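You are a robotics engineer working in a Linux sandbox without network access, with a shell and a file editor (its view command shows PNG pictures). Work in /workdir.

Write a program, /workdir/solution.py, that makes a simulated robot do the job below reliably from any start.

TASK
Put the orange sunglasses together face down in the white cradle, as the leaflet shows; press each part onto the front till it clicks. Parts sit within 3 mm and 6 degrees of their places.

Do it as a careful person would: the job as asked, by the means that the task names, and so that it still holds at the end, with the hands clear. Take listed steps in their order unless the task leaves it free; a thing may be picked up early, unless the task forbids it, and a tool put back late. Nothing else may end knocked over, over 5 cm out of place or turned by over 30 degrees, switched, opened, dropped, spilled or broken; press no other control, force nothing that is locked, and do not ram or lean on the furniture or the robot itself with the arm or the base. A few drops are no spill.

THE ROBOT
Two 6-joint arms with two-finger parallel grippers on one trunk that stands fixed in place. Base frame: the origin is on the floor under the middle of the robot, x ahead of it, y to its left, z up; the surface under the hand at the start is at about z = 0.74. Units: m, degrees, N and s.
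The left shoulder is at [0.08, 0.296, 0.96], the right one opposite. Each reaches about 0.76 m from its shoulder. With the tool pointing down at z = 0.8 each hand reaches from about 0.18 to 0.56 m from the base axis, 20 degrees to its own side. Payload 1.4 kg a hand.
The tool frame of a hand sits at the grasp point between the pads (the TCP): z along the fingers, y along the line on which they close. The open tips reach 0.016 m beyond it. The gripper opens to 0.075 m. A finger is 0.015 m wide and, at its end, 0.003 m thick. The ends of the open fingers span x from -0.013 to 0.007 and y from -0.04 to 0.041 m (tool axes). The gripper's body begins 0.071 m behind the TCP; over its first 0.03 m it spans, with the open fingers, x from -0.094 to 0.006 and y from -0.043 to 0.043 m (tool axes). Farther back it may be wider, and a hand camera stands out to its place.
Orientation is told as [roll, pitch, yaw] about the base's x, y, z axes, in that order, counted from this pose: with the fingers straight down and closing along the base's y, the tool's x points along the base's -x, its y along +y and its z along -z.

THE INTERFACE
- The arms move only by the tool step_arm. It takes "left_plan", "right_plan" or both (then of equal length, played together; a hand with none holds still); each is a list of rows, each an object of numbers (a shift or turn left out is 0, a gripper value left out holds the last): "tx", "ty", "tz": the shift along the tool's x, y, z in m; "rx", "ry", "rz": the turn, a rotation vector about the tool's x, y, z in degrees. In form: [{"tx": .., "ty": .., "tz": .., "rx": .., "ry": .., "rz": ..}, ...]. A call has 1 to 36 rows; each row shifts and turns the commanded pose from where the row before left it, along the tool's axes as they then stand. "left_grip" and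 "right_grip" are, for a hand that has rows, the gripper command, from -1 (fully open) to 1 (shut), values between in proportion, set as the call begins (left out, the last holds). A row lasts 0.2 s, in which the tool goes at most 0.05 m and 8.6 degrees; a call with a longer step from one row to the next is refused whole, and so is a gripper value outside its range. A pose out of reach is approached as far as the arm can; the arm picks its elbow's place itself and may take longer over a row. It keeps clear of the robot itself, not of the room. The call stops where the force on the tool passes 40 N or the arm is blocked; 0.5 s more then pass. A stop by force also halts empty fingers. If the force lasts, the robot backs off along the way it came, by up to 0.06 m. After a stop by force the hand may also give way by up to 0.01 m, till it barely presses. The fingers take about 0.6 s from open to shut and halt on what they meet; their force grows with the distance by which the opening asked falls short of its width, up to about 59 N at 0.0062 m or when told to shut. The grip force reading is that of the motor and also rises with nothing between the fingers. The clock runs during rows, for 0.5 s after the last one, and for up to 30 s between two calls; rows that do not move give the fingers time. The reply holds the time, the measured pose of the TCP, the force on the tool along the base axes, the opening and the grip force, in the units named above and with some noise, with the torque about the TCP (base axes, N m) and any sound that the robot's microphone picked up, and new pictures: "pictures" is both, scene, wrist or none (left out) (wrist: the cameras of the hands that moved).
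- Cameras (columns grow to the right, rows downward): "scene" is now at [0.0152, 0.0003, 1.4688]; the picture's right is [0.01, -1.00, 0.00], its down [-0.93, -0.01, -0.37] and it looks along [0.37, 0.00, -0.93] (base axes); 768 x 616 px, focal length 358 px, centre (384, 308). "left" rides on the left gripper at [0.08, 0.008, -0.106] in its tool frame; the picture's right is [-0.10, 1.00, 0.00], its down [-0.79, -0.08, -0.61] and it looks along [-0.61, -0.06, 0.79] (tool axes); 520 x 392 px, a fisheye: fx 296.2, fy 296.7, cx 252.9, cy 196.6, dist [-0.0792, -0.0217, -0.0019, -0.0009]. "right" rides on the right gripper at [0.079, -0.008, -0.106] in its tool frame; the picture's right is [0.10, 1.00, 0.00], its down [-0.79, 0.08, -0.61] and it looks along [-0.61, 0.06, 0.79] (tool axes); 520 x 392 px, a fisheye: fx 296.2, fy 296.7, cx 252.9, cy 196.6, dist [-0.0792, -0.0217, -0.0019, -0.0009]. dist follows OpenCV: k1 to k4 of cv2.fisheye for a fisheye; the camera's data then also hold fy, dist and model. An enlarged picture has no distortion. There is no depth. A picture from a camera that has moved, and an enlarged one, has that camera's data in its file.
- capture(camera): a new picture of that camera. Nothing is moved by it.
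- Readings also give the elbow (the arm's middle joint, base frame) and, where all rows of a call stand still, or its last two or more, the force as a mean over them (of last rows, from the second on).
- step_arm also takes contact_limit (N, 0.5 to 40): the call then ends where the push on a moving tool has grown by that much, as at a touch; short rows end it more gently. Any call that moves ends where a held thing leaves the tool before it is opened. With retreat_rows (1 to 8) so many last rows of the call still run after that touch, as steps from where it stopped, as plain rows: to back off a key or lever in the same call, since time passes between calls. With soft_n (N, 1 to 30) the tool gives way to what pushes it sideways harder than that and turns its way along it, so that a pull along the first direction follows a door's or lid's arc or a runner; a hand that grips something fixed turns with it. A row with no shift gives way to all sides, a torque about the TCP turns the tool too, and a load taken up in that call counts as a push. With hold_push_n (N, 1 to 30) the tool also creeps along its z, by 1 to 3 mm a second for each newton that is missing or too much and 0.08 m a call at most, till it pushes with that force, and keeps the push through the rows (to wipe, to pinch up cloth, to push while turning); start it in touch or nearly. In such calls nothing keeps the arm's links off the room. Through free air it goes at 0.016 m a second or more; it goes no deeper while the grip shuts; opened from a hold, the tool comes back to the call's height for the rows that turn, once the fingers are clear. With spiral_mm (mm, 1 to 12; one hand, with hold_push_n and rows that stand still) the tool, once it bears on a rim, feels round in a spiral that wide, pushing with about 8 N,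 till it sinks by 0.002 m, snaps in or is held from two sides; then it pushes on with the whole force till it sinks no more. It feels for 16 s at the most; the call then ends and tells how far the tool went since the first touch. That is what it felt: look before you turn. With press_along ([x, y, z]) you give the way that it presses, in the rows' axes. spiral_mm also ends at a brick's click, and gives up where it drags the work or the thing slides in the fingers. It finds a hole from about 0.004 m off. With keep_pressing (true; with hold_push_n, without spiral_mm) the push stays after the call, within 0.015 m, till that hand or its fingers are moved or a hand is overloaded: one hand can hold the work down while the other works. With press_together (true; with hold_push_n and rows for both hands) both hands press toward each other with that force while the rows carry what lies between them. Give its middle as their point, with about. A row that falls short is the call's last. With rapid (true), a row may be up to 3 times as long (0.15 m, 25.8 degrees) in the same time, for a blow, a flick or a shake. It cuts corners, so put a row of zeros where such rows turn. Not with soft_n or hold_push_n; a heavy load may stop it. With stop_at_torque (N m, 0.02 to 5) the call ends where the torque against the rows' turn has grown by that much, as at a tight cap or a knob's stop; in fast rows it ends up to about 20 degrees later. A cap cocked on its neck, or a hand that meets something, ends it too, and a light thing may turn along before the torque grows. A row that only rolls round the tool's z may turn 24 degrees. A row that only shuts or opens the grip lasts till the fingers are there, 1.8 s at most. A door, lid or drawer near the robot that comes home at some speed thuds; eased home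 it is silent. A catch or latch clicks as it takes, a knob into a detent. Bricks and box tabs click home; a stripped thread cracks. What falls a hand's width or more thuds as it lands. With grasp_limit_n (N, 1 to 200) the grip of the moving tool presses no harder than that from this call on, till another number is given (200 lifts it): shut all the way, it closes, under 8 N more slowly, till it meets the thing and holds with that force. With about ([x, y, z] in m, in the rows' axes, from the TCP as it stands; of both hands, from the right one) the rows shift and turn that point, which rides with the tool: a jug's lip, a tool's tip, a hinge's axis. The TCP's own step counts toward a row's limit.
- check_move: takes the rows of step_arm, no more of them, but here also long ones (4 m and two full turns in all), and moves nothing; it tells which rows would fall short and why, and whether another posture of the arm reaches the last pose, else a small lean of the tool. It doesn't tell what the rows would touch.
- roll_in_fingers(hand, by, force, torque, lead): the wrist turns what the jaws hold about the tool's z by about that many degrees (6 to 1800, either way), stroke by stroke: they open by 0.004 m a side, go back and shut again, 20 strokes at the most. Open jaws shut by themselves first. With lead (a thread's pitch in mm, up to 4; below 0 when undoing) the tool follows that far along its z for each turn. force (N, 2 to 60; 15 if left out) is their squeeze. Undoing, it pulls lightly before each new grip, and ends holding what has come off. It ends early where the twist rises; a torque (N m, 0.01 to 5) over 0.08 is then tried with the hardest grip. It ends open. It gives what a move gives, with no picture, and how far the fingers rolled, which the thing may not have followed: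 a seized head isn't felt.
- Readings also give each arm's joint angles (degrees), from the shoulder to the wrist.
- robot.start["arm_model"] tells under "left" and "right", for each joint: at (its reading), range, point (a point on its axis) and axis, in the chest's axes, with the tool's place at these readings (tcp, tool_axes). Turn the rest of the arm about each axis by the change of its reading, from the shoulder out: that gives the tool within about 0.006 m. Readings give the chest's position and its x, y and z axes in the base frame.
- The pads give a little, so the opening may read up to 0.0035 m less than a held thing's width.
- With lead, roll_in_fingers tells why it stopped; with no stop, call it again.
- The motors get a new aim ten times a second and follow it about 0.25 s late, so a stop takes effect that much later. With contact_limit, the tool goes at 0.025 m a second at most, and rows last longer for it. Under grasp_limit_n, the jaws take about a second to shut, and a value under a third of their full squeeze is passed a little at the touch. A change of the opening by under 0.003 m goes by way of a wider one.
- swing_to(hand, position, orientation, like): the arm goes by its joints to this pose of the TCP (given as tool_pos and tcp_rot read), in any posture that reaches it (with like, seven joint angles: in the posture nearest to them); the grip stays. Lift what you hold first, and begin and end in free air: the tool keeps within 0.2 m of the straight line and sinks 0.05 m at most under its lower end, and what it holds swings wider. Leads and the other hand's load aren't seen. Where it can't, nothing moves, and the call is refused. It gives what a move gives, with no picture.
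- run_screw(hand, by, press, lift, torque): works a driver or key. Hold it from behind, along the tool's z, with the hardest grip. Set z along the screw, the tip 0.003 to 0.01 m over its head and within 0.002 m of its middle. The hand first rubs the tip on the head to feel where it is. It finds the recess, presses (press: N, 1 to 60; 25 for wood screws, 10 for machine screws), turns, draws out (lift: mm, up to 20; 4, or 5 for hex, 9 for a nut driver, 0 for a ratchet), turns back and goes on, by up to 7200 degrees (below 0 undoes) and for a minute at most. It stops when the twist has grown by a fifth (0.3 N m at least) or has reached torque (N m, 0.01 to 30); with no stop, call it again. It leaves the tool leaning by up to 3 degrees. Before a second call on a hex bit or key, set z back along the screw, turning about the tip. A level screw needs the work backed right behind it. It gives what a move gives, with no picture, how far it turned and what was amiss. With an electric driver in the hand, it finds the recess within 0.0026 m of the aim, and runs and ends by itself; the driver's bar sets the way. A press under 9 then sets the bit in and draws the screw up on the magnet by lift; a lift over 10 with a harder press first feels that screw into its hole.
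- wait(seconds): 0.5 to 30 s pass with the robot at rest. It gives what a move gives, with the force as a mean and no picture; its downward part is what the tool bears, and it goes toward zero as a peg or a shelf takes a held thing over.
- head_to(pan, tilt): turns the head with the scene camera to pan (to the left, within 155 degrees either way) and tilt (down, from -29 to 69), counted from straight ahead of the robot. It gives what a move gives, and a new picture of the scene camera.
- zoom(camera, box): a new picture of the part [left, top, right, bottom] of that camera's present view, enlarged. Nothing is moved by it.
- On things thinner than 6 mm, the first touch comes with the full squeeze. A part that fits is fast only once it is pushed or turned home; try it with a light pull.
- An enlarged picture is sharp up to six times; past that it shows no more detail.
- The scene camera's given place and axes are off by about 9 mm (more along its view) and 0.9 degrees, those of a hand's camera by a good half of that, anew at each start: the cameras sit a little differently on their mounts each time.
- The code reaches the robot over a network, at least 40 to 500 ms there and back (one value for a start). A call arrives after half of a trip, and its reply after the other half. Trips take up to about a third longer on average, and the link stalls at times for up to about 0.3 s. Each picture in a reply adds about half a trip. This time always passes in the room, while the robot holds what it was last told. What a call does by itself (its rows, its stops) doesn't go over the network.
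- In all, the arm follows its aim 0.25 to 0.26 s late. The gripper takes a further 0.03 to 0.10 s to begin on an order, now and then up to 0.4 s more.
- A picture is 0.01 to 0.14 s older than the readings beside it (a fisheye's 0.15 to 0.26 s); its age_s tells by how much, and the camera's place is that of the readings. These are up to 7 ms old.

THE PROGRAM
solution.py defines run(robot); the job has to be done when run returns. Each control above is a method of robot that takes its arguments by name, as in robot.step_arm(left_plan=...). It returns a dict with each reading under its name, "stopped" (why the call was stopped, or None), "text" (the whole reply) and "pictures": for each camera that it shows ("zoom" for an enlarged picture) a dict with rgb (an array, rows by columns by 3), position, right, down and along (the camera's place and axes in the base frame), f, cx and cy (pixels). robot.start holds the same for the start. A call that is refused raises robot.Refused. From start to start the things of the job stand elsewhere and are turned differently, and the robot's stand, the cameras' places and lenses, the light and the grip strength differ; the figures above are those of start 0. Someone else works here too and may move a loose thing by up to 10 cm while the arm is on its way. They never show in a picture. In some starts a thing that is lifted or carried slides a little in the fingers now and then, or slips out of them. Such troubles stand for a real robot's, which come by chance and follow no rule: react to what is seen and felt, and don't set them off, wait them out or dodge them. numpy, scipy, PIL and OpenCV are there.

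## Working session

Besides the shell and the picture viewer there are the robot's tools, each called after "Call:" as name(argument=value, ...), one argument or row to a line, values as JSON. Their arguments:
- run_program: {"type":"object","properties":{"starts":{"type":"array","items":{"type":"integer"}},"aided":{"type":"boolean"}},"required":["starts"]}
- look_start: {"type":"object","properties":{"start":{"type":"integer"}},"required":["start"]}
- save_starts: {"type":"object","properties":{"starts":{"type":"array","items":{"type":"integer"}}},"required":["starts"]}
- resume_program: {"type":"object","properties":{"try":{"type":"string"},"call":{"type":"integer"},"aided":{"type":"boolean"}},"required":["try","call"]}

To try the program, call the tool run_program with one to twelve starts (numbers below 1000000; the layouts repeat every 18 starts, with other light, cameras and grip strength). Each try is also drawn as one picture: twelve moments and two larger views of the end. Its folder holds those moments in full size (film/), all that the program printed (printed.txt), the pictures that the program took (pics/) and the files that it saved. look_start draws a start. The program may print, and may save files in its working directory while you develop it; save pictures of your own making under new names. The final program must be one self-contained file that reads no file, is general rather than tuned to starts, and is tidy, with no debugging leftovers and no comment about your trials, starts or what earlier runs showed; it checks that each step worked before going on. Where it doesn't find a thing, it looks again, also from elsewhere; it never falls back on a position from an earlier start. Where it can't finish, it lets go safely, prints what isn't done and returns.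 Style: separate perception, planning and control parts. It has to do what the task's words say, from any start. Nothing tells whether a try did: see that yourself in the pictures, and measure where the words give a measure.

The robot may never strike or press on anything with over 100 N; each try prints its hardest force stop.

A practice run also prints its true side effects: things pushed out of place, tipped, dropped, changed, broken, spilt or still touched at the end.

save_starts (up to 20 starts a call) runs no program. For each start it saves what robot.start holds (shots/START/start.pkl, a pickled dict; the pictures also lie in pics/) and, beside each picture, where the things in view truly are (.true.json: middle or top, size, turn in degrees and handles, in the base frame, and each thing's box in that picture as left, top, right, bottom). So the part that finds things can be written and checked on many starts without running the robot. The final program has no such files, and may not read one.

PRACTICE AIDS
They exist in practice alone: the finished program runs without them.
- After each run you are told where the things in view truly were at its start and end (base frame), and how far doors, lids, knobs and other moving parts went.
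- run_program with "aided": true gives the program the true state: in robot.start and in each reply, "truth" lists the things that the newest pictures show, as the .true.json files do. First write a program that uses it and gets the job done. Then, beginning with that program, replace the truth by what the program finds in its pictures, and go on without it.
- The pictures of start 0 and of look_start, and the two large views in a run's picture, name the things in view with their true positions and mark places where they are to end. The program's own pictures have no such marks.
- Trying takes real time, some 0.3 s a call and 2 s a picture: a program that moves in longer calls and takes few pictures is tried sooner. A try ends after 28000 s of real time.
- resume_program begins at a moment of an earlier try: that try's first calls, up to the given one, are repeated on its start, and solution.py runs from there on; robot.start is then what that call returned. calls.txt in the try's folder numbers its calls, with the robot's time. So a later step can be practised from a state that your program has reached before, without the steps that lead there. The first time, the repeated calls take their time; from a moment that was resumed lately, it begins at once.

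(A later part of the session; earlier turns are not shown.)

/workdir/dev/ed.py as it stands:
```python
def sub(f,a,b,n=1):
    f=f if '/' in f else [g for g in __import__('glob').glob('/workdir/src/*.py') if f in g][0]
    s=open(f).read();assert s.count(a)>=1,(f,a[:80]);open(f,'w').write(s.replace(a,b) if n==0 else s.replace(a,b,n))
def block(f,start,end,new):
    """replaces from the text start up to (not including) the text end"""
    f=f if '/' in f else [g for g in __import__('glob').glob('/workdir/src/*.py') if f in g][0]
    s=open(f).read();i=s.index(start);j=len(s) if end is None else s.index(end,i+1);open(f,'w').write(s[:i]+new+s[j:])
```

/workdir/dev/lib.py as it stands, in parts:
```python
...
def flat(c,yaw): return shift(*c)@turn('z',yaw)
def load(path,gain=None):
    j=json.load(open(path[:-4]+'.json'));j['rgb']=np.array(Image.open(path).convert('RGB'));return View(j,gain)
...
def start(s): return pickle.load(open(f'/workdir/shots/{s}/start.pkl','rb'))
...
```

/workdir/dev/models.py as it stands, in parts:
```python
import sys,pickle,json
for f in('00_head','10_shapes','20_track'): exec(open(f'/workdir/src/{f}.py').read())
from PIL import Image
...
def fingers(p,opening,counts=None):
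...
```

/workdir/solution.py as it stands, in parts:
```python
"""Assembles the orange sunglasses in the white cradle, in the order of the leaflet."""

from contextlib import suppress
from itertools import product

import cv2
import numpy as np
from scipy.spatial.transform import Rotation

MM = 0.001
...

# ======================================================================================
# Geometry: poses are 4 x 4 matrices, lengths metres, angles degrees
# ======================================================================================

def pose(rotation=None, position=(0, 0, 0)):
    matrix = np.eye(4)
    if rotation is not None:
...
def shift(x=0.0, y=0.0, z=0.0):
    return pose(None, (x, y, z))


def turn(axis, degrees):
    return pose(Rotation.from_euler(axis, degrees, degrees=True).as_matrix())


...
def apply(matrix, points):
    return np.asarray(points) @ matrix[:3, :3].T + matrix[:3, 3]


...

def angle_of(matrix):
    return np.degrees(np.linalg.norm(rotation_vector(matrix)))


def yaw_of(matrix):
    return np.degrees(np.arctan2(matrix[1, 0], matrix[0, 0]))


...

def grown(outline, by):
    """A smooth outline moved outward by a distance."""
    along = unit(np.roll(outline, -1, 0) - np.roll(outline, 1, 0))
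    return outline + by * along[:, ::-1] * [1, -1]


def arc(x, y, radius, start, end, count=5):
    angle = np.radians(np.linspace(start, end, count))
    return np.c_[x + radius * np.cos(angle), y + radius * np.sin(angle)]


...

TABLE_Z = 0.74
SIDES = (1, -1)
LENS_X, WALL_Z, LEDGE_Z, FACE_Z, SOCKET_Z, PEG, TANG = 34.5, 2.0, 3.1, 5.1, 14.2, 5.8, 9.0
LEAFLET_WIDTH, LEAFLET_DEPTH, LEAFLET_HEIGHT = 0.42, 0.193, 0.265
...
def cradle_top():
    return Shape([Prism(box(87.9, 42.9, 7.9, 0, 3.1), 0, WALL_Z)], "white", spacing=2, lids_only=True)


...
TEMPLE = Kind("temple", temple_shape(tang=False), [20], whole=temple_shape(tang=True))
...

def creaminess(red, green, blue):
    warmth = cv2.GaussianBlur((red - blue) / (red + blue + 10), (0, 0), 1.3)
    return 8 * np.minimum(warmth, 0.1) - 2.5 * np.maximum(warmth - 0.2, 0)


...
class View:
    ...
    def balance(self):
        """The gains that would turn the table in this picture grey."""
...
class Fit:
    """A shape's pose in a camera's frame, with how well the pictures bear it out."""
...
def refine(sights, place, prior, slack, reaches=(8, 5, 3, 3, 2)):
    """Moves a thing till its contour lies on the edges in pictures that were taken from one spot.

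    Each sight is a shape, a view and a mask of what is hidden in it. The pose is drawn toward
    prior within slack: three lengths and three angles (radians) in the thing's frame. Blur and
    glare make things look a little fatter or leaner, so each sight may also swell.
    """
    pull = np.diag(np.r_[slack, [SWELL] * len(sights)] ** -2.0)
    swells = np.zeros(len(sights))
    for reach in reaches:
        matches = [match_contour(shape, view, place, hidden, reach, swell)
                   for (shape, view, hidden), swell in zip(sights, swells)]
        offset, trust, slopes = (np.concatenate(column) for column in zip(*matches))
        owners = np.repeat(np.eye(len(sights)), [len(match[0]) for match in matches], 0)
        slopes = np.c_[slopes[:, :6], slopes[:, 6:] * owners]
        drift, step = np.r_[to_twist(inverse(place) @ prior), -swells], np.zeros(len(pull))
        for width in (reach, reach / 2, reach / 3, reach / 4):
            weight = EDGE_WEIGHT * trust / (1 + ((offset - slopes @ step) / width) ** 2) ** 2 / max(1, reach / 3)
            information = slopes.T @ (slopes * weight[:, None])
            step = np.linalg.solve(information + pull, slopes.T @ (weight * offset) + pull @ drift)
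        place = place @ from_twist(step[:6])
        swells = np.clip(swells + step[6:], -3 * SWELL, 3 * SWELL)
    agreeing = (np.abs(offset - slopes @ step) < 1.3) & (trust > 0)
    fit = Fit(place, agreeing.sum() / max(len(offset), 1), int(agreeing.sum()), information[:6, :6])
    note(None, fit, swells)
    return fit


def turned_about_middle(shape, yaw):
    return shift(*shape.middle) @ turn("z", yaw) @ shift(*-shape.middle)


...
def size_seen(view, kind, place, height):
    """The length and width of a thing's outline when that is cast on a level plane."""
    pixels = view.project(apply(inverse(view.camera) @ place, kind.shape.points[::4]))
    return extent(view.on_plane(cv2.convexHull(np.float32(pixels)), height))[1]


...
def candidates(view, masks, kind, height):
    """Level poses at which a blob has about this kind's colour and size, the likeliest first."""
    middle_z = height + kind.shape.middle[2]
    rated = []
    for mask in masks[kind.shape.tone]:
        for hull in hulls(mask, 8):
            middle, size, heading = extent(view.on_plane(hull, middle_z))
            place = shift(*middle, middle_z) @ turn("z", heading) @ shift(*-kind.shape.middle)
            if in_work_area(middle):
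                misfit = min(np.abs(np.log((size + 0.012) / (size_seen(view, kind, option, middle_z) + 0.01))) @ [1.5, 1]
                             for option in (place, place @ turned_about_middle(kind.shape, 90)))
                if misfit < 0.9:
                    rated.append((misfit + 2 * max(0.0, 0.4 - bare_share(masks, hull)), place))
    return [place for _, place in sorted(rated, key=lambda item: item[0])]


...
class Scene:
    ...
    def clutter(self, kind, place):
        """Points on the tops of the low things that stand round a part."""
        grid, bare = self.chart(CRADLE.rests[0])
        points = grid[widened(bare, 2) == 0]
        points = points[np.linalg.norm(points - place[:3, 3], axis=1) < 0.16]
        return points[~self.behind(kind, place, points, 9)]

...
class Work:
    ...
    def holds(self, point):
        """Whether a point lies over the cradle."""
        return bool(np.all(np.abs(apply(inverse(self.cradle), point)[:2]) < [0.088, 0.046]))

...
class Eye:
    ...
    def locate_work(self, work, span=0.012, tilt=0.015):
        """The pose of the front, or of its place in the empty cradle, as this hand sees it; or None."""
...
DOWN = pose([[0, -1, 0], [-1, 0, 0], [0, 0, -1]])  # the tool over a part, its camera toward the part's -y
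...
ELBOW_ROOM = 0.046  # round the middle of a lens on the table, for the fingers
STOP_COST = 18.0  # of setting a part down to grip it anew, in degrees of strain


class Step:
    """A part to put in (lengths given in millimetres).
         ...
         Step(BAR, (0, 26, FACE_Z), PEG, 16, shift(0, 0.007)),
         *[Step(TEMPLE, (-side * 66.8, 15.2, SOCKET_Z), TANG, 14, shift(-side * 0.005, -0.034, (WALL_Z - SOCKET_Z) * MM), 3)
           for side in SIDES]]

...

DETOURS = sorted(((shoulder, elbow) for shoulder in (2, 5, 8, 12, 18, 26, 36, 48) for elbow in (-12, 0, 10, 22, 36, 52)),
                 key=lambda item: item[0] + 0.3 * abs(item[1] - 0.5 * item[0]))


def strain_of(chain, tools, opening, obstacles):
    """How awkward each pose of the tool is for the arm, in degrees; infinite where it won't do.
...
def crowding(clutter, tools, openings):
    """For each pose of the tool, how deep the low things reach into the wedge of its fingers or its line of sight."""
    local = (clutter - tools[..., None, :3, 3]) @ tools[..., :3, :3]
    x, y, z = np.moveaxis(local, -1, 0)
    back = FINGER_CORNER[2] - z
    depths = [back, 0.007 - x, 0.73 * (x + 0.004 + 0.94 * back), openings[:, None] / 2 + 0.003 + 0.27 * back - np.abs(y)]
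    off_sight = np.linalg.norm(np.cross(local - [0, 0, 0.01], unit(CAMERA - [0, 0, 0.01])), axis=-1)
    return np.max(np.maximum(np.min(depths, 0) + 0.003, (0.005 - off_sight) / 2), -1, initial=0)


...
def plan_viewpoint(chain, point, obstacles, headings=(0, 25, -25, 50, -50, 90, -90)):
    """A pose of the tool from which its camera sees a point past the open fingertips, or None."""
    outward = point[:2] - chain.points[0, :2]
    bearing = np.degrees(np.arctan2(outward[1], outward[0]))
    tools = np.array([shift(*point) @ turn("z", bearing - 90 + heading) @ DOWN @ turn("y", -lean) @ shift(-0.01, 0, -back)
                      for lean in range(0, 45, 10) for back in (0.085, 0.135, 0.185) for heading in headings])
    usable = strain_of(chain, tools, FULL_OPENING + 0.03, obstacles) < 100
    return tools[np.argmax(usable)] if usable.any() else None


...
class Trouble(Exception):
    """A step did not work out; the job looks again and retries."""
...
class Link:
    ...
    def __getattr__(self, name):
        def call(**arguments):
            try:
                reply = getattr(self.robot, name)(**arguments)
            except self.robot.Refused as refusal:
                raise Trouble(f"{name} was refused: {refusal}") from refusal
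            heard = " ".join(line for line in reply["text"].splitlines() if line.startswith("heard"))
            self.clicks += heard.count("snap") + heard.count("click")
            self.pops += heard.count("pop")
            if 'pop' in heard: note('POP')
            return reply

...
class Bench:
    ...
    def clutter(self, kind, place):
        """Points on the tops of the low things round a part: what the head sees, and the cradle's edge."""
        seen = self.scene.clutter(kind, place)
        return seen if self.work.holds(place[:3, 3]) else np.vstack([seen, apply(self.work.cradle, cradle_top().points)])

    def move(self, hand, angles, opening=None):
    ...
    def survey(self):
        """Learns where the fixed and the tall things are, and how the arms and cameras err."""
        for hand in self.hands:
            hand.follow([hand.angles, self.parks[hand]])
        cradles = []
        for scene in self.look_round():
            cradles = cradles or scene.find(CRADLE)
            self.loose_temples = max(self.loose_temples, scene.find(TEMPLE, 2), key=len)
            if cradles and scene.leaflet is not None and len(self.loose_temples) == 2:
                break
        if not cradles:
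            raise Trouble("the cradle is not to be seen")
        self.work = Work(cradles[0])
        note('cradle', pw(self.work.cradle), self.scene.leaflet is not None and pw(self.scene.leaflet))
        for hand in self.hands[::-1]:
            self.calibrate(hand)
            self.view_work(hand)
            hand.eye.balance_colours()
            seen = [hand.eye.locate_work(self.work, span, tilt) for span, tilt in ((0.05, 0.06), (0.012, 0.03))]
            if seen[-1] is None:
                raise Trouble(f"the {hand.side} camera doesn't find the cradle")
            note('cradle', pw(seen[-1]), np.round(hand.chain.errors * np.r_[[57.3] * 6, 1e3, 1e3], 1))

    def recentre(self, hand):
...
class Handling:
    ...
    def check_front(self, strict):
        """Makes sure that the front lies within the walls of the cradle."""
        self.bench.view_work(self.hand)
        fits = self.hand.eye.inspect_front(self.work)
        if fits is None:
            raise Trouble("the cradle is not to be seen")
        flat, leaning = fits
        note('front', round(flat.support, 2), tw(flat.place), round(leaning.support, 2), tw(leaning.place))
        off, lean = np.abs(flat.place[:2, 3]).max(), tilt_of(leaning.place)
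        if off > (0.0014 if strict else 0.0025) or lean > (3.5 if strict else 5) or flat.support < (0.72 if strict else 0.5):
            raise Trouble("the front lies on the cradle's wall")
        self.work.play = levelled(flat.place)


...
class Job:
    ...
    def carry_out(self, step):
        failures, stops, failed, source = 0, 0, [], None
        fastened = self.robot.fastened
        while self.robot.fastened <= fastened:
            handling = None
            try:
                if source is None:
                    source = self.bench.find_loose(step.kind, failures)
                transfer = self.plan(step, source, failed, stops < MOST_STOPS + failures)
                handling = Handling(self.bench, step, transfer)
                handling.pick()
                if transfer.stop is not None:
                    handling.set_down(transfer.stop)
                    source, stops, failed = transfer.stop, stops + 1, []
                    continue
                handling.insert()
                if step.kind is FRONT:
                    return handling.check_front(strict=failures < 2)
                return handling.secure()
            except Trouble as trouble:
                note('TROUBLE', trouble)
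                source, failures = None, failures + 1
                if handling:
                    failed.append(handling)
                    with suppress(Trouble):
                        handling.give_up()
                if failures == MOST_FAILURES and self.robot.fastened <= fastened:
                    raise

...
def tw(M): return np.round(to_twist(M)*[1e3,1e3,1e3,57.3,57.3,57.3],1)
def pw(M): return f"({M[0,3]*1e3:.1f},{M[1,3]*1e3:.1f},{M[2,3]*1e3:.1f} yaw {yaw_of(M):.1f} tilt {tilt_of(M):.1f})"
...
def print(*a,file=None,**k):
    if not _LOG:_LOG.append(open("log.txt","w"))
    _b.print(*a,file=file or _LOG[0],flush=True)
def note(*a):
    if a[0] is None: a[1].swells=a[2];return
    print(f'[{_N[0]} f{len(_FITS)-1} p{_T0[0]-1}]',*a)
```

```bash
cd /workdir; cat > /tmp/e1.py <<'EOF'
exec(open('/workdir/dev/ed.py').read())
sub('00_head','''"""Assembles the orange sunglasses in the white cradle, in the order of the leaflet."""''',
'''"""Assembles the orange sunglasses in the white cradle, in the order of the leaflet.

Perception fits the outlines of the things to pictures: the head's camera finds them, and the hands'
cameras measure them against the fingers. Planning chooses hands, grips and routes. Control takes each
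part to its seat by sight and touch, presses it till it clicks, and looks again where a step fails.
"""''')
sub('30_scene','''                misfit = min(np.abs(np.log((size + 0.012) / (size_seen(view, kind, option, middle_z) + 0.01))) @ [1.5, 1]
                             for option in (place, place @ turned_about_middle(kind.shape, 90)))
''','''                sizes = np.array([size_seen(view, kind, option, middle_z)
                                  for option in (place, place @ turned_about_middle(kind.shape, 90))])
                misfit = np.min(np.abs(np.log((size + 0.012) / (sizes + 0.01))) @ [1.5, 1])
''')
sub('45_plan','''         *[Step(TEMPLE, (-side * 66.8, 15.2, SOCKET_Z), TANG, 14, shift(-side * 0.005, -0.034, (WALL_Z - SOCKET_Z) * MM), 3)
           for side in SIDES]]''','''         *[Step(TEMPLE, (-side * 66.8, 15.2, SOCKET_Z), TANG, 14,
                shift(-side * 0.005, -0.034, (WALL_Z - SOCKET_Z) * MM), 3) for side in SIDES]]''')
sub('45_plan','''

DETOURS = sorted(((shoulder, elbow) for shoulder in (2, 5, 8, 12, 18, 26, 36, 48) for elbow in (-12, 0, 10, 22, 36, 52)),
                 key=lambda item: item[0] + 0.3 * abs(item[1] - 0.5 * item[0]))
''','')
sub('45_plan','''STOP_COST = 18.0  # of setting a part down to grip it anew, in degrees of strain
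''','''STOP_COST = 18.0  # of setting a part down to grip it anew, in degrees of strain
DETOURS = sorted(product((2, 5, 8, 12, 18, 26, 36, 48), (-12, 0, 10, 22, 36, 52)),  # of shoulder and elbow
                 key=lambda item: item[0] + 0.3 * abs(item[1] - 0.5 * item[0]))
''')
sub('45_plan','''    depths = [back, 0.007 - x, 0.73 * (x + 0.004 + 0.94 * back), openings[:, None] / 2 + 0.003 + 0.27 * back - np.abs(y)]
''','''    half_width = openings[:, None] / 2 + 0.003 + 0.27 * back
    depths = [back, 0.007 - x, 0.73 * (x + 0.004 + 0.94 * back), half_width - np.abs(y)]
''')
sub('45_plan','''    tools = np.array([shift(*point) @ turn("z", bearing - 90 + heading) @ DOWN @ turn("y", -lean) @ shift(-0.01, 0, -back)
                      for lean in range(0, 45, 10) for back in (0.085, 0.135, 0.185) for heading in headings])
''','''    tools = shift(*point) @ np.array(
        [turn("z", bearing - 90 + heading) @ DOWN @ turn("y", -lean) @ shift(-0.01, 0, -back)
         for lean, back, heading in product(range(0, 45, 10), (0.085, 0.135, 0.185), headings)])
''')
sub('60_job','''        seen = self.scene.clutter(kind, place)
        return seen if self.work.holds(place[:3, 3]) else np.vstack([seen, apply(self.work.cradle, cradle_top().points)])
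''','''        seen, edge = self.scene.clutter(kind, place), apply(self.work.cradle, cradle_top().points)
        return seen if self.work.holds(place[:3, 3]) else np.vstack([seen, edge])
''')
sub('60_job','''        if off > (0.0014 if strict else 0.0025) or lean > (3.5 if strict else 5) or flat.support < (0.72 if strict else 0.5):
''','''        most_off, most_lean, least_support = (0.0014, 3.5, 0.72) if strict else (0.0025, 5, 0.5)
        if off > most_off or lean > most_lean or flat.support < least_support:
''')
sub('60_job','''            seen = [hand.eye.locate_work(self.work, span, tilt) for span, tilt in ((0.05, 0.06), (0.012, 0.03))]
            if seen[-1] is None:
                raise Trouble(f"the {hand.side} camera doesn't find the cradle")
            note('cradle', pw(seen[-1]), np.round(hand.chain.errors * np.r_[[57.3] * 6, 1e3, 1e3], 1))
''','''            hand.eye.locate_work(self.work, 0.05, 0.06)  # a rough look takes up most of the arm's error
            if hand.eye.locate_work(self.work, 0.012, 0.03) is None:
                raise Trouble(f"the {hand.side} camera doesn't find the cradle")
            note('cradle', np.round(hand.chain.errors * np.r_[[57.3] * 6, 1e3, 1e3], 1))
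''')
sub('20_track','''    fit = Fit(place, agreeing.sum() / max(len(offset), 1), int(agreeing.sum()), information[:6, :6])
    note(None, fit, swells)
    return fit
''','''    return Fit(place, agreeing.sum() / max(len(offset), 1), int(agreeing.sum()), information[:6, :6])
''')
sub('50_hand',"            if 'pop' in heard: note('POP')\n","            note('POP') if 'pop' in heard else None\n")
sub('15_things','''
TABLE_Z = 0.74
''','''# ======================================================================================
# Perception: the things of this job
# ======================================================================================

TABLE_Z = 0.74
''')
EOF
python3 /tmp/e1.py
cat > dev/final.py <<'EOF'
import glob,re,ast
s=''.join(open(f).read() for f in sorted(glob.glob('/workdir/src/*.py')))
lines=[l for l in s.split('\n') if not re.match(r'\s*note\(',l)]
s='\n'.join(lines)
s=re.sub(r'\n+(# ={80,}\n# [A-Z])',r'\n\n\n\1',s)
s=re.sub(r'\n{4,}','\n\n\n',s).rstrip('\n')+'\n'
assert 'note(' not in s and 'tw(' not in s and 'pw(' not in s and 'swells)' not in s.replace('zip(sights, swells)','')
open('/workdir/solution.py','w').write(s)
t=ast.parse(s)
print(len(s.split('\n')),'lines; longest',max(map(len,s.split('\n'))))
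# unused names
import collections
words=collections.Counter(re.findall(r'[A-Za-z_]\w*',s))
for n in ast.walk(t):
    if isinstance(n,(ast.FunctionDef,ast.ClassDef)) and words[n.name]<2: print('unused def',n.name)
    if isinstance(n,ast.Attribute) and isinstance(n.ctx,ast.Store):
        if not any(isinstance(m,ast.Attribute) and m.attr==n.attr and isinstance(m.ctx,ast.Load) for m in ast.walk(t)): print('attr never read',n.attr)
for n in t.body:
    if isinstance(n,ast.Assign):
        for m in ast.walk(n):
            if isinstance(m,ast.Name) and isinstance(m.ctx,ast.Store) and words[m.id]<2: print('unused const',m.id)
import builtins
top={n.name for n in t.body if isinstance(n,(ast.FunctionDef,ast.ClassDef))}|{m.id for n in t.body if isinstance(n,ast.Assign) for m in ast.walk(n) if isinstance(m,ast.Name) and isinstance(m.ctx,ast.Store)}|{'np','cv2','Rotation','suppress','product'}|set(dir(builtins))
def outer(n):
    for c in ast.iter_child_nodes(n):
        if isinstance(c,ast.FunctionDef): yield c
        else: yield from outer(c)
for f in outer(t):
    st={m.id for m in ast.walk(f) if isinstance(m,ast.Name) and isinstance(m.ctx,ast.Store)}|{a.arg for a in ast.walk(f) if isinstance(a,ast.arg)}|{m.name for m in ast.walk(f) if isinstance(m,(ast.FunctionDef,ast.ExceptHandler)) and m is not f and m.name}
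    ld={m.id for m in ast.walk(f) if isinstance(m,ast.Name) and isinstance(m.ctx,ast.Load)}
    if st-ld-{'_','self'}: print('unused local',f.name,st-ld-{'_','self'})
    if ld-st-top: print('undefined',f.name,ld-st-top)
EOF
python3 dev/final.py; sed -n 200,225p solution.py; grep -n "^# " solution.py | grep -v "===="
```

```text
2281 lines; longest 120
unused def angle_of
unused def grown
unused def run
unused def __getattr__
unused local creaminess {'green'}
unused local find {'point'}
unused local carry_out {'trouble'}
        else:
            sight = self.points - inverse(place)[:3, 3]
            grazed = np.sum(self.first * sight, 1) * np.sum(self.second * sight, 1) < 0
            chosen = np.flatnonzero(grazed & self.exposed)
        points, normals = self.contour_points(place, chosen)
        pixels, across = view.project_edges(points, normals)
        inside = view.contains(pixels, 4) & (points[:, 2] > 0.02)
        chosen, pixels, across = chosen[inside], pixels[inside], across[inside]
        reach = 2.2 + 0.5 * self.bevel * view.focal / points[inside, 2:]
        clear = view.lookup(self.draw(view, place), pixels + across * reach) == 0
        if hidden is not None:
            clear &= view.lookup(hidden, pixels) == 0
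        return chosen[clear]


# ======================================================================================
# Perception: the things of this job
# ======================================================================================

TABLE_Z = 0.74
SIDES = (1, -1)
LENS_X, WALL_Z, LEDGE_Z, FACE_Z, SOCKET_Z, PEG, TANG = 34.5, 2.0, 3.1, 5.1, 14.2, 5.8, 9.0
LEAFLET_WIDTH, LEAFLET_DEPTH, LEAFLET_HEIGHT = 0.42, 0.193, 0.265


def front_outline(margin=0.0):
20:# Geometry: poses are 4 x 4 matrices, lengths metres, angles degrees
94:# Perception: shapes of the things (outlines in millimetres, counter-clockwise)
216:# Perception: the things of this job
322:# Perception: pictures, and fitting a shape to them
615:# Perception: finding the things with the scene camera
870:# Perception: measuring with a hand's camera
1083:# Planning: the arm's kinematics
1177:# Planning: grips and routes
1491:# Control: one arm with its gripper
1704:# Control: getting about over the table
1868:# Control: handling one part
2210:# Control: the job
```

```bash
cd /workdir; cat > /tmp/e2.py <<'EOF'
exec(open('/workdir/dev/ed.py').read())
block('00_head','def angle_of(','def yaw_of(','')
block('10_shapes','def grown(','def arc(','')
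sub('20_track','def creaminess(red, green, blue):','def creaminess(red, _, blue):')
sub('60_job',"                note('TROUBLE', trouble)\n",'                print(f"Setback with the {step.name}: {trouble}.")\n')
EOF
python3 /tmp/e2.py; grep -n "angle_of\|grown" src/*.py dev/hook.py dev/brief.py; grep -n TROUBLE dev/*.py | head; python3 dev/final.py; python3 - <<'EOF'
import pickle,sys,importlib.util,numpy as np,glob
sp=importlib.util.spec_from_file_location('s','/workdir/solution.py');s=importlib.util.module_from_spec(sp);sp.loader.exec_module(s)
src=''.join(open(f).read() for f in sorted(glob.glob('/workdir/dev/src_047/*.py')))
old={'note':lambda *a:None};exec(src,old)
assert s.DETOURS==old['DETOURS']
for n in (1003,1011):
    st=pickle.load(open(f'/workdir/shots/{n}/start.pkl','rb'))
    for M in (vars(s),old):
        p=st['pictures']['scene'];v=M['View'](p,M['View'](p).balance());m=M['colour_masks'](v)
        print([np.round(c[:3,3],4).tolist() for k in ('FRONT','PAD') for c in M['candidates'](v,m,M[k],M[k].rests[0])[:2]])
        ch=M['Chain'](st,'left');print(np.round(M['plan_viewpoint'](ch,np.array([.4,0,.76]),np.zeros((0,3))),4).ravel()[:12])
EOF
mkdir -p dev/src_048; cp src/*.py dev/src_048/; cp solution.py dev/final_048.py
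```

```text
dev/brief.py:19:        elif t=='TROUBLE': print(f'** [{c} f{f}]',r[:60],end=' ')
dev/t17.py:16:        if 'TROUBLE' in a: print(a.split('TROUBLE')[1][:22],end=' ')
dev/t27.py:18:                if ' load ' in m or 'TROUBLE' in m: break
2272 lines; longest 120
unused def run
unused def __getattr__
unused local find {'point'}
[[0.3501, 0.1831, 0.764], [0.525, 0.2498, 0.764], [0.3552, -0.0401, 0.74], [0.3545, -0.0405, 0.74]]
[-0.7496  0.6619  0.      0.4075  0.6619  0.7496  0.     -0.0066  0.
  0.     -1.      0.845 ]
[[0.3501, 0.1831, 0.764], [0.525, 0.2498, 0.764], [0.3552, -0.0401, 0.74], [0.3545, -0.0405, 0.74]]
[-0.7496  0.6619  0.      0.4075  0.6619  0.7496  0.     -0.0066  0.
  0.     -1.      0.845 ]
[[0.3719, 0.2238, 0.764], [0.5368, 0.3632, 0.764], [0.4245, -0.0291, 0.74], [0.5767, 0.2215, 0.74]]
[-0.7501  0.6613  0.      0.4075  0.6613  0.7501  0.     -0.0066  0.
  0.     -1.      0.845 ]
[[0.3719, 0.2238, 0.764], [0.5368, 0.3632, 0.764], [0.4245, -0.0291, 0.74], [0.5767, 0.2215, 0.74]]
[-0.7501  0.6613  0.      0.4075  0.6613  0.7501  0.     -0.0066  0.
  0.     -1.      0.845 ]
```

Call:
run_program(
  starts=[3000,3001,3002,3003,3004,3005,3006,3007,3008,3009,3010,3011],
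)

```text
start 3000: the program ran to its end; ended at 694 s after 321 calls; force stops 0; side effects: none; picture: runs/048_start3000/film.png
truly, at the start (base frame, m): frame front middle [0.446, 0.255, 0.771], turned -122.0 degrees; sun lens middle [0.277, 0.285, 0.766], turned -94.0 degrees; sun lens middle [0.271, 0.195, 0.766], turned -94.0 degrees; nose pad middle [0.22, -0.011, 0.746], turned 178.0 degrees; brow bar middle [0.476, -0.071, 0.746], turned -128.0 degrees; temple arm middle [0.37, -0.153, 0.82], turned -86.0 degrees; temple arm middle [0.374, -0.213, 0.82], turned -86.0 degrees; temple holder middle [0.381, -0.182, 0.75], turned -86.0 degrees; lens holder middle [0.274, 0.24, 0.752], turned -94.0 degrees; frame rest middle [0.443, 0.256, 0.752], turned -122.0 degrees; leaflet middle [0.659, 0.125, 0.873], turned -95.0 degrees
truly, at the end (base frame, m): frame front middle [0.36, 0.051, 0.769], turned -90.0 degrees; sun lens middle [0.357, 0.016, 0.767], turned -90.0 degrees; sun lens middle [0.357, 0.085, 0.767], turned 89.0 degrees; nose pad middle [0.362, 0.051, 0.773], turned -90.0 degrees; brow bar middle [0.383, 0.051, 0.773], turned -90.0 degrees; temple arm middle [0.363, 0.118, 0.836], turned -90.0 degrees; temple arm middle [0.363, -0.017, 0.836], turned -90.0 degrees; lens holder middle [0.274, 0.24, 0.752], turned -94.0 degrees; head block middle [0.317, 0.8, 0.766], turned -90.0 degrees; temple bar middle [0.385, 0.78, 0.748], turned -90.0 degrees; frame rest middle [0.443, 0.256, 0.752], turned -122.0 degrees; temple holder middle [0.381, -0.182, 0.75], turned -86.0 degrees; temple bar middle [0.439, 0.78, 0.748], turned -90.0 degrees; temple bar middle [0.493, 0.78, 0.748], turned -90.0 degrees

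start 3001: the program ran to its end; ended at 628 s after 304 calls; force stops 0; side effects: none; picture: runs/048_start3001/film.png
truly, at the start (base frame, m): frame front middle [0.519, 0.207, 0.771], turned -80.0 degrees; sun lens middle [0.361, 0.191, 0.766], turned -127.0 degrees; sun lens middle [0.306, 0.119, 0.766], turned -127.0 degrees; nose pad middle [0.345, -0.06, 0.746], turned -49.0 degrees; brow bar middle [0.661, -0.301, 0.746], turned 27.0 degrees; temple arm middle [0.492, -0.185, 0.82], turned -100.0 degrees; temple arm middle [0.481, -0.244, 0.82], turned -100.0 degrees; lens holder middle [0.334, 0.155, 0.752], turned -127.0 degrees; head block middle [0.417, 0.75, 0.766], turned -90.0 degrees; frame rest middle [0.516, 0.207, 0.752], turned -80.0 degrees; temple bar middle [0.485, 0.73, 0.748], turned -90.0 degrees; temple holder middle [0.495, -0.216, 0.75], turned -100.0 degrees; temple bar middle [0.539, 0.73, 0.748], turned -90.0 degrees; tier beam middle [0.362, 0.829, 0.752], turned -90.0 degrees
truly, at the end (base frame, m): frame front middle [0.46, -0.001, 0.769], turned -90.0 degrees; sun lens middle [0.457, -0.035, 0.767], turned 92.0 degrees; sun lens middle [0.457, 0.034, 0.767], turned 89.0 degrees; nose pad middle [0.462, -0.001, 0.773], turned -90.0 degrees; brow bar middle [0.483, -0.001, 0.773], turned 90.0 degrees; temple arm middle [0.463, 0.067, 0.836], turned -91.0 degrees; temple arm middle [0.463, -0.068, 0.836], turned -90.0 degrees; head block middle [0.417, 0.75, 0.766], turned -90.0 degrees; temple bar middle [0.485, 0.73, 0.748], turned -90.0 degrees; tier beam middle [0.362, 0.829, 0.752], turned -90.0 degrees; lens holder middle [0.334, 0.155, 0.752], turned -127.0 degrees; temple holder middle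 [0.495, -0.216, 0.75], turned -100.0 degrees; temple bar middle [0.539, 0.73, 0.748], turned -90.0 degrees

start 3002: the program ran to its end; ended at 716 s after 320 calls; force stops 0; side effects: none; picture: runs/048_start3002/film.png
truly, at the start (base frame, m): frame front middle [0.463, 0.416, 0.771], turned -102.0 degrees; sun lens middle [0.278, 0.355, 0.766], turned -56.0 degrees; sun lens middle [0.327, 0.28, 0.766], turned -56.0 degrees; nose pad middle [0.254, 0.066, 0.746], turned -107.0 degrees; brow bar middle [0.3, -0.073, 0.746], turned 141.0 degrees; temple arm middle [0.445, -0.052, 0.82], turned -99.0 degrees; temple arm middle [0.436, -0.112, 0.82], turned -99.0 degrees; lens holder middle [0.302, 0.318, 0.752], turned -56.0 degrees; frame rest middle [0.461, 0.417, 0.752], turned -102.0 degrees; temple holder middle [0.45, -0.083, 0.75], turned -99.0 degrees; leaflet middle [0.698, 0.152, 0.873], turned -80.0 degrees
truly, at the end (base frame, m): frame front middle [0.41, 0.149, 0.769], turned -90.0 degrees; sun lens middle [0.408, 0.115, 0.767], turned 90.0 degrees; sun lens middle [0.407, 0.184, 0.767], turned 89.0 degrees; nose pad middle [0.413, 0.149, 0.773], turned -89.0 degrees; brow bar middle [0.433, 0.15, 0.773], turned -90.0 degrees; temple arm middle [0.413, 0.217, 0.836], turned -89.0 degrees; temple arm middle [0.414, 0.082, 0.836], turned -90.0 degrees; lens holder middle [0.303, 0.318, 0.752], turned -56.0 degrees; frame rest middle [0.461, 0.417, 0.752], turned -102.0 degrees

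start 3003: the program ran to its end; ended at 590 s after 297 calls; force stops 0; side effects: none; picture: runs/048_start3003/film.png
truly, at the start (base frame, m): frame front middle [0.537, 0.211, 0.771], turned -93.0 degrees; sun lens middle [0.391, 0.308, 0.766], turned -114.0 degrees; sun lens middle [0.354, 0.225, 0.766], turned -114.0 degrees; nose pad middle [0.323, 0.124, 0.746], turned 19.0 degrees; brow bar middle [0.295, -0.02, 0.746], turned -145.0 degrees; temple arm middle [0.499, -0.115, 0.82], turned -73.0 degrees; temple arm middle [0.517, -0.172, 0.82], turned -73.0 degrees; lens holder middle [0.373, 0.266, 0.752], turned -114.0 degrees; frame rest middle [0.534, 0.211, 0.752], turned -93.0 degrees; temple holder middle [0.516, -0.141, 0.75], turned -73.0 degrees; leaflet middle [0.713, 0.04, 0.873], turned -91.0 degrees
truly, at the end (base frame, m): frame front middle [0.411, 0.05, 0.769], turned -90.0 degrees; sun lens middle [0.408, 0.016, 0.767], turned 91.0 degrees; sun lens middle [0.408, 0.085, 0.767], turned -90.0 degrees; nose pad middle [0.413, 0.051, 0.773], turned -91.0 degrees; brow bar middle [0.434, 0.051, 0.773], turned 90.0 degrees; temple arm middle [0.413, 0.118, 0.836], turned -90.0 degrees; temple arm middle [0.414, -0.017, 0.836], turned -90.0 degrees; lens holder middle [0.373, 0.266, 0.752], turned -114.0 degrees; temple bar middle [0.489, 0.78, 0.748], turned -90.0 degrees

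start 3004: the program ran to its end; ended at 1010 s after 586 calls; force stops 0; side effects: none; picture: runs/048_start3004/film.png
truly, at the start (base frame, m): frame front middle [0.507, 0.356, 0.771], turned -59.0 degrees; sun lens middle [0.325, 0.368, 0.766], turned -111.0 degrees; sun lens middle [0.292, 0.284, 0.766], turned -111.0 degrees; nose pad middle [0.473, 0.143, 0.746], turned 61.0 degrees; brow bar middle [0.302, 0.058, 0.746], turned -105.0 degrees; temple arm middle [0.34, -0.064, 0.82], turned -53.0 degrees; temple arm middle [0.376, -0.112, 0.82], turned -53.0 degrees; lens holder middle [0.308, 0.326, 0.752], turned -111.0 degrees; frame rest middle [0.505, 0.354, 0.752], turned -59.0 degrees; temple holder middle [0.365, -0.083, 0.75], turned -53.0 degrees
truly, at the end (base frame, m): frame front middle [0.409, 0.101, 0.769], turned -90.0 degrees; sun lens middle [0.406, 0.066, 0.767], turned 91.0 degrees; sun lens middle [0.406, 0.135, 0.767], turned 89.0 degrees; nose pad middle [0.411, 0.101, 0.773], turned -90.0 degrees; brow bar middle [0.432, 0.101, 0.773], turned 90.0 degrees; temple arm middle [0.412, 0.168, 0.836], turned -89.0 degrees; temple arm middle [0.444, 0.012, 0.742], turned 179.0 degrees; lens holder middle [0.308, 0.326, 0.752], turned -111.0 degrees; frame rest middle [0.505, 0.354, 0.752], turned -59.0 degrees
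Setback with the brow bar: the brow bar is not where it was.
Setback with the right temple: the fingers missed the temple.
Setback with the right temple: no temple is to be seen.
Setback with the right temple: no temple is to be seen.
Setback with the right temple: no temple is to be seen.
Setback with the right temple: no temple is to be seen.
Setback with the right temple: no temple is to be seen.
Setback with the right temple: no temple is to be seen.
Setback with the right temple: no temple is to be seen.
Stopped, as no temple is to be seen. Not fitted: right temple.

start 3005: the program ran to its end; ended at 652 s after 319 calls; force stops 0; side effects: none; picture: runs/048_start3005/film.png
truly, at the start (base frame, m): frame front middle [0.406, 0.312, 0.771], turned -98.0 degrees; sun lens middle [0.246, 0.35, 0.766], turned -64.0 degrees; sun lens middle [0.285, 0.268, 0.766], turned -64.0 degrees; nose pad middle [0.276, -0.032, 0.746], turned 0.0 degrees; brow bar middle [0.208, -0.241, 0.746], turned -147.0 degrees; temple arm middle [0.41, -0.127, 0.82], turned -117.0 degrees; temple arm middle [0.383, -0.18, 0.82], turned -117.0 degrees; temple holder middle [0.404, -0.158, 0.75], turned -117.0 degrees; lens holder middle [0.266, 0.309, 0.752], turned -64.0 degrees; frame rest middle [0.403, 0.313, 0.752], turned -98.0 degrees; leaflet middle [0.651, 0.031, 0.873], turned -102.0 degrees
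truly, at the end (base frame, m): frame front middle [0.36, 0.1, 0.769], turned -90.0 degrees; sun lens middle [0.356, 0.065, 0.767], turned -90.0 degrees; sun lens middle [0.357, 0.134, 0.767], turned -90.0 degrees; nose pad middle [0.362, 0.1, 0.773], turned -90.0 degrees; brow bar middle [0.383, 0.1, 0.773], turned 90.0 degrees; temple arm middle [0.363, 0.167, 0.836], turned -89.0 degrees; temple arm middle [0.362, 0.032, 0.836], turned -90.0 degrees; lens holder middle [0.266, 0.309, 0.752], turned -64.0 degrees; frame rest middle [0.403, 0.313, 0.752], turned -99.0 degrees; head block middle [0.317, 0.85, 0.766], turned -90.0 degrees; temple holder middle [0.404, -0.158, 0.75], turned -117.0 degrees

start 3006: the program ran to its end; ended at 620 s after 312 calls; force stops 0; side effects: none; picture: runs/048_start3006/film.png
truly, at the start (base frame, m): frame front middle [0.533, 0.283, 0.771], turned -83.0 degrees; sun lens middle [0.328, 0.321, 0.766], turned -62.0 degrees; sun lens middle [0.371, 0.242, 0.766], turned -62.0 degrees; nose pad middle [0.365, -0.057, 0.746], turned 61.0 degrees; brow bar middle [0.561, 0.12, 0.746], turned 107.0 degrees; temple arm middle [0.478, -0.18, 0.82], turned -94.0 degrees; temple arm middle [0.474, -0.24, 0.82], turned -94.0 degrees; lens holder middle [0.349, 0.281, 0.752], turned -62.0 degrees; frame rest middle [0.53, 0.283, 0.752], turned -83.0 degrees; temple holder middle [0.485, -0.21, 0.75], turned -94.0 degrees
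truly, at the end (base frame, m): frame front middle [0.461, 0.05, 0.769], turned -90.0 degrees; sun lens middle [0.458, 0.016, 0.767], turned -93.0 degrees; sun lens middle [0.458, 0.085, 0.767], turned -90.0 degrees; nose pad middle [0.463, 0.05, 0.773], turned -90.0 degrees; brow bar middle [0.484, 0.05, 0.773], turned 90.0 degrees; temple arm middle [0.464, 0.118, 0.836], turned -90.0 degrees; temple arm middle [0.464, -0.017, 0.836], turned -90.0 degrees; lens holder middle [0.349, 0.281, 0.752], turned -62.0 degrees; temple holder middle [0.485, -0.21, 0.75], turned -94.0 degrees; frame rest middle [0.53, 0.283, 0.752], turned -83.0 degrees; temple bar middle [0.485, 0.78, 0.748], turned -90.0 degrees

start 3007: the program ran to its end; ended at 786 s after 366 calls; force stops 0; side effects: none; picture: runs/048_start3007/film.png
truly, at the start (base frame, m): frame front middle [0.438, 0.137, 0.771], turned -70.0 degrees; sun lens middle [0.233, 0.176, 0.766], turned -97.0 degrees; sun lens middle [0.222, 0.087, 0.766], turned -97.0 degrees; nose pad middle [0.359, -0.325, 0.746], turned 134.0 degrees; brow bar middle [0.248, -0.066, 0.746], turned -55.0 degrees; temple arm middle [0.453, -0.165, 0.82], turned -82.0 degrees; temple arm middle [0.461, -0.224, 0.82], turned -82.0 degrees; lens holder middle [0.227, 0.132, 0.752], turned -97.0 degrees; temple holder middle [0.466, -0.193, 0.75], turned -82.0 degrees; frame rest middle [0.435, 0.136, 0.752], turned -70.0 degrees; leaflet middle [0.671, -0.031, 0.873], turned -85.0 degrees
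truly, at the end (base frame, m): frame front middle [0.36, -0.049, 0.769], turned -90.0 degrees; sun lens middle [0.358, -0.084, 0.767], turned 91.0 degrees; sun lens middle [0.357, -0.015, 0.767], turned 92.0 degrees; nose pad middle [0.362, -0.049, 0.773], turned -89.0 degrees; brow bar middle [0.383, -0.049, 0.773], turned -90.0 degrees; temple arm middle [0.363, 0.018, 0.836], turned -90.0 degrees; temple arm middle [0.364, -0.117, 0.836], turned -90.0 degrees; head block middle [0.317, 0.7, 0.766], turned -90.0 degrees; temple bar middle [0.385, 0.68, 0.748], turned -90.0 degrees; temple bar middle [0.439, 0.68, 0.748], turned -90.0 degrees; temple bar middle [0.493, 0.68, 0.748], turned -90.0 degrees; lens holder middle [0.227, 0.132, 0.752], turned -97.0 degrees; temple holder middle [0.466, -0.193, 0.75], turned -82.0 degrees

start 3008: the program ran to its end; ended at 695 s after 342 calls; force stops 0; side effects: none; picture: runs/048_start3008/film.png
truly, at the start (base frame, m): frame front middle [0.532, 0.232, 0.771], turned -104.0 degrees; sun lens middle [0.298, 0.231, 0.766], turned -73.0 degrees; sun lens middle [0.324, 0.145, 0.766], turned -73.0 degrees; nose pad middle [0.314, -0.27, 0.746], turned -41.0 degrees; brow bar middle [0.466, -0.303, 0.746], turned -3.0 degrees; temple arm middle [0.536, -0.155, 0.82], turned -97.0 degrees; temple arm middle [0.529, -0.214, 0.82], turned -97.0 degrees; lens holder middle [0.311, 0.188, 0.752], turned -73.0 degrees; temple holder middle [0.542, -0.185, 0.75], turned -97.0 degrees; frame rest middle [0.529, 0.233, 0.752], turned -104.0 degrees; leaflet middle [0.731, 0.064, 0.873], turned -84.0 degrees
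truly, at the end (base frame, m): frame front middle [0.461, 0.0, 0.769], turned -90.0 degrees; sun lens middle [0.458, -0.034, 0.767], turned -89.0 degrees; sun lens middle [0.458, 0.035, 0.767], turned -91.0 degrees; nose pad middle [0.463, 0.0, 0.773], turned -90.0 degrees; brow bar middle [0.484, 0.0, 0.773], turned 90.0 degrees; temple arm middle [0.464, 0.068, 0.836], turned -90.0 degrees; temple arm middle [0.464, -0.067, 0.836], turned -90.0 degrees; lens holder middle [0.311, 0.188, 0.752], turned -73.0 degrees; temple bar middle [0.485, 0.73, 0.748], turned -90.0 degrees; temple bar middle [0.539, 0.73, 0.748], turned -90.0 degrees
Setback with the nose pad: the nose pad is not where it was.

start 3009: the program ran to its end; ended at 648 s after 325 calls; force stops 0; side effects: none; picture: runs/048_start3009/film.png
truly, at the start (base frame, m): frame front middle [0.532, 0.377, 0.771], turned -62.0 degrees; sun lens middle [0.375, 0.278, 0.766], turned -107.0 degrees; sun lens middle [0.349, 0.192, 0.766], turned -107.0 degrees; nose pad middle [0.554, 0.219, 0.746], turned 28.0 degrees; brow bar middle [0.349, -0.092, 0.746], turned 49.0 degrees; temple arm middle [0.437, -0.075, 0.82], turned -59.0 degrees; temple arm middle [0.469, -0.126, 0.82], turned -59.0 degrees; lens holder middle [0.362, 0.235, 0.752], turned -107.0 degrees; frame rest middle [0.529, 0.376, 0.752], turned -62.0 degrees; temple holder middle [0.461, -0.096, 0.75], turned -59.0 degrees
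truly, at the end (base frame, m): frame front middle [0.461, 0.1, 0.769], turned -89.0 degrees; sun lens middle [0.458, 0.066, 0.767], turned 91.0 degrees; sun lens middle [0.457, 0.135, 0.767], turned 91.0 degrees; nose pad middle [0.463, 0.1, 0.773], turned -89.0 degrees; brow bar middle [0.484, 0.101, 0.773], turned 90.0 degrees; temple arm middle [0.463, 0.168, 0.836], turned -90.0 degrees; temple arm middle [0.464, 0.033, 0.836], turned -90.0 degrees; lens holder middle [0.362, 0.235, 0.752], turned -107.0 degrees; frame rest middle [0.529, 0.376, 0.752], turned -62.0 degrees

start 3010: the program ran to its end; ended at 624 s after 326 calls; force stops 0; side effects: none; picture: runs/048_start3010/film.png
truly, at the start (base frame, m): frame front middle [0.485, 0.251, 0.771], turned -56.0 degrees; sun lens middle [0.252, 0.279, 0.766], turned -88.0 degrees; sun lens middle [0.256, 0.189, 0.766], turned -88.0 degrees; nose pad middle [0.348, -0.143, 0.746], turned 25.0 degrees; brow bar middle [0.547, 0.054, 0.746], turned 73.0 degrees; temple arm middle [0.48, -0.109, 0.82], turned -84.0 degrees; temple arm middle [0.487, -0.168, 0.82], turned -84.0 degrees; lens holder middle [0.254, 0.234, 0.752], turned -88.0 degrees; frame rest middle [0.483, 0.249, 0.752], turned -56.0 degrees; temple holder middle [0.492, -0.138, 0.75], turned -84.0 degrees; leaflet middle [0.71, 0.139, 0.873], turned -81.0 degrees
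truly, at the end (base frame, m): frame front middle [0.41, 0.101, 0.769], turned -90.0 degrees; sun lens middle [0.407, 0.066, 0.767], turned -88.0 degrees; sun lens middle [0.407, 0.135, 0.767], turned -90.0 degrees; nose pad middle [0.412, 0.101, 0.773], turned -90.0 degrees; brow bar middle [0.433, 0.101, 0.773], turned -90.0 degrees; temple arm middle [0.413, 0.168, 0.836], turned -89.0 degrees; temple arm middle [0.413, 0.033, 0.836], turned -90.0 degrees; lens holder middle [0.254, 0.234, 0.752], turned -88.0 degrees; frame rest middle [0.483, 0.249, 0.752], turned -56.0 degrees

start 3011: the program ran to its end; ended at 861 s after 356 calls; force stops 0; side effects: none; picture: runs/048_start3011/film.png
truly, at the start (base frame, m): frame front middle [0.469, 0.292, 0.771], turned -99.0 degrees; sun lens middle [0.366, 0.344, 0.766], turned -104.0 degrees; sun lens middle [0.344, 0.256, 0.766], turned -104.0 degrees; nose pad middle [0.298, -0.045, 0.746], turned 24.0 degrees; brow bar middle [0.446, -0.308, 0.746], turned 77.0 degrees; temple arm middle [0.383, -0.144, 0.82], turned -60.0 degrees; temple arm middle [0.414, -0.195, 0.82], turned -60.0 degrees; lens holder middle [0.355, 0.3, 0.752], turned -104.0 degrees; frame rest middle [0.466, 0.293, 0.752], turned -99.0 degrees; temple holder middle [0.406, -0.165, 0.75], turned -60.0 degrees; head block middle [0.367, 0.8, 0.766], turned -90.0 degrees; temple bar middle [0.435, 0.78, 0.748], turned -90.0 degrees; temple bar middle [0.489, 0.78, 0.748], turned -90.0 degrees
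truly, at the end (base frame, m): frame front middle [0.411, 0.051, 0.769], turned -90.0 degrees; sun lens middle [0.408, 0.016, 0.767], turned 91.0 degrees; sun lens middle [0.407, 0.085, 0.767], turned 92.0 degrees; nose pad middle [0.413, 0.051, 0.773], turned -90.0 degrees; brow bar middle [0.434, 0.051, 0.773], turned -89.0 degrees; temple arm middle [0.413, 0.118, 0.836], turned -90.0 degrees; temple arm middle [0.414, -0.017, 0.836], turned -91.0 degrees; lens holder middle [0.355, 0.3, 0.752], turned -104.0 degrees; frame rest middle [0.466, 0.293, 0.752], turned -99.0 degrees; temple bar middle [0.435, 0.78, 0.748], turned -90.0 degrees; temple holder middle [0.406, -0.165, 0.75], turned -60.0 degrees; temple bar middle [0.489, 0.78, 0.748], turned -90.0 degrees; tier beam middle [0.312, 0.879, 0.752], turned -90.0 degrees
```

```bash
cd /workdir; cmp solution.py dev/final_048.py && echo same; ls runs/048_start3004 runs/048_start3004/film; cat runs/048_start3004/printed.txt; wc -l runs/048_start3004/calls.txt; head -c 1500 runs/048_start3004/calls.txt; ls runs/048_start3004/pics | wc -l
```

```text
same
runs/048_start3004:
calls.txt
film
film.png
pics
printed.txt
solution.py

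runs/048_start3004/film:
00_0s.png
01_74s.png
02_208s.png
03_404s.png
04_683s.png
05_731s.png
06_822s.png
07_875s.png
08_919s.png
09_926s.png
10_970s.png
11_1010s.png
Setback with the brow bar: the brow bar is not where it was.
Setback with the right temple: the fingers missed the temple.
Setback with the right temple: no temple is to be seen.
Setback with the right temple: no temple is to be seen.
Setback with the right temple: no temple is to be seen.
Setback with the right temple: no temple is to be seen.
Setback with the right temple: no temple is to be seen.
Setback with the right temple: no temple is to be seen.
Setback with the right temple: no temple is to be seen.
Stopped, as no temple is to be seen. Not fitted: right temple.
586 runs/048_start3004/calls.txt
1 3.4 s step_arm
2 6.2 s step_arm
3 7.4 s head_to
4 8.2 s zoom
5 8.8 s zoom
6 9.4 s zoom
7 9.8 s zoom
8 18.0 s step_arm
9 19.0 s step_arm
10 20.4 s step_arm
11 20.6 s zoom
12 22.2 s step_arm
13 22.3 s zoom
14 23.9 s step_arm
15 23.9 s zoom
16 32.1 s step_arm
17 32.9 s step_arm
18 32.9 s capture
19 33.0 s capture
20 33.4 s capture
21 40.9 s step_arm
22 48.8 s step_arm
23 50.6 s step_arm
24 51.9 s step_arm
25 52.0 s zoom
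26 53.8 s step_arm
27 53.9 s zoom
28 55.5 s step_arm
29 55.6 s zoom
30 60.9 s step_arm
31 61.0 s capture
32 61.0 s capture
33 61.5 s capture
34 67.0 s step_arm
35 68.1 s head_to
36 68.5 s zoom
37 74.4 s step_arm
38 74.5 s zoom
39 77.8 s step_arm
40 80.8 s step_arm
41 80.9 s zoom
42 84.8 s step_arm
43 84.9 s zoom
44 89.0 s step_arm
45 89.1 s zoom
46 93.3 s step_arm
47 93.3 s zoom
48 96.1 s step_arm
49 97.9 s step_arm
50 97.9 s zoom
51 101.5 s step_arm
52 101.5 s zoom
53 101.7 s capture
54 105.0 s step_arm
55 105.1 s capture
56 108.5 s step_arm
57 108.5 s capture
58 110.5 s step_arm
59 110.5 s capture
60 114.5 s step_arm
61 114.6 s capture
62 116.1 s step_arm
63 116.1 s capture
64 117.9 s step_arm
65 119.7 s step_arm
66 122.3 s step_arm
67 122.3 s zoom
68 128.1 s step_arm
69 129.2 s head_to
70 129.6 s zoom
71 130.0 s zoom
72 137.0 s step_arm
73 137.0 s zoom
74 140.2 s step_arm
75 140.3 s zoom
76 143.9 s step_arm
77 144.0 s zoom
78 146.7 s step_arm
79 148.5 s step_arm
80 148.6 s zoom
81 155.7 s step_arm
82 155.8 s zoom
83 155.9 s capture
84 159.1 s step_arm
85 159700
```

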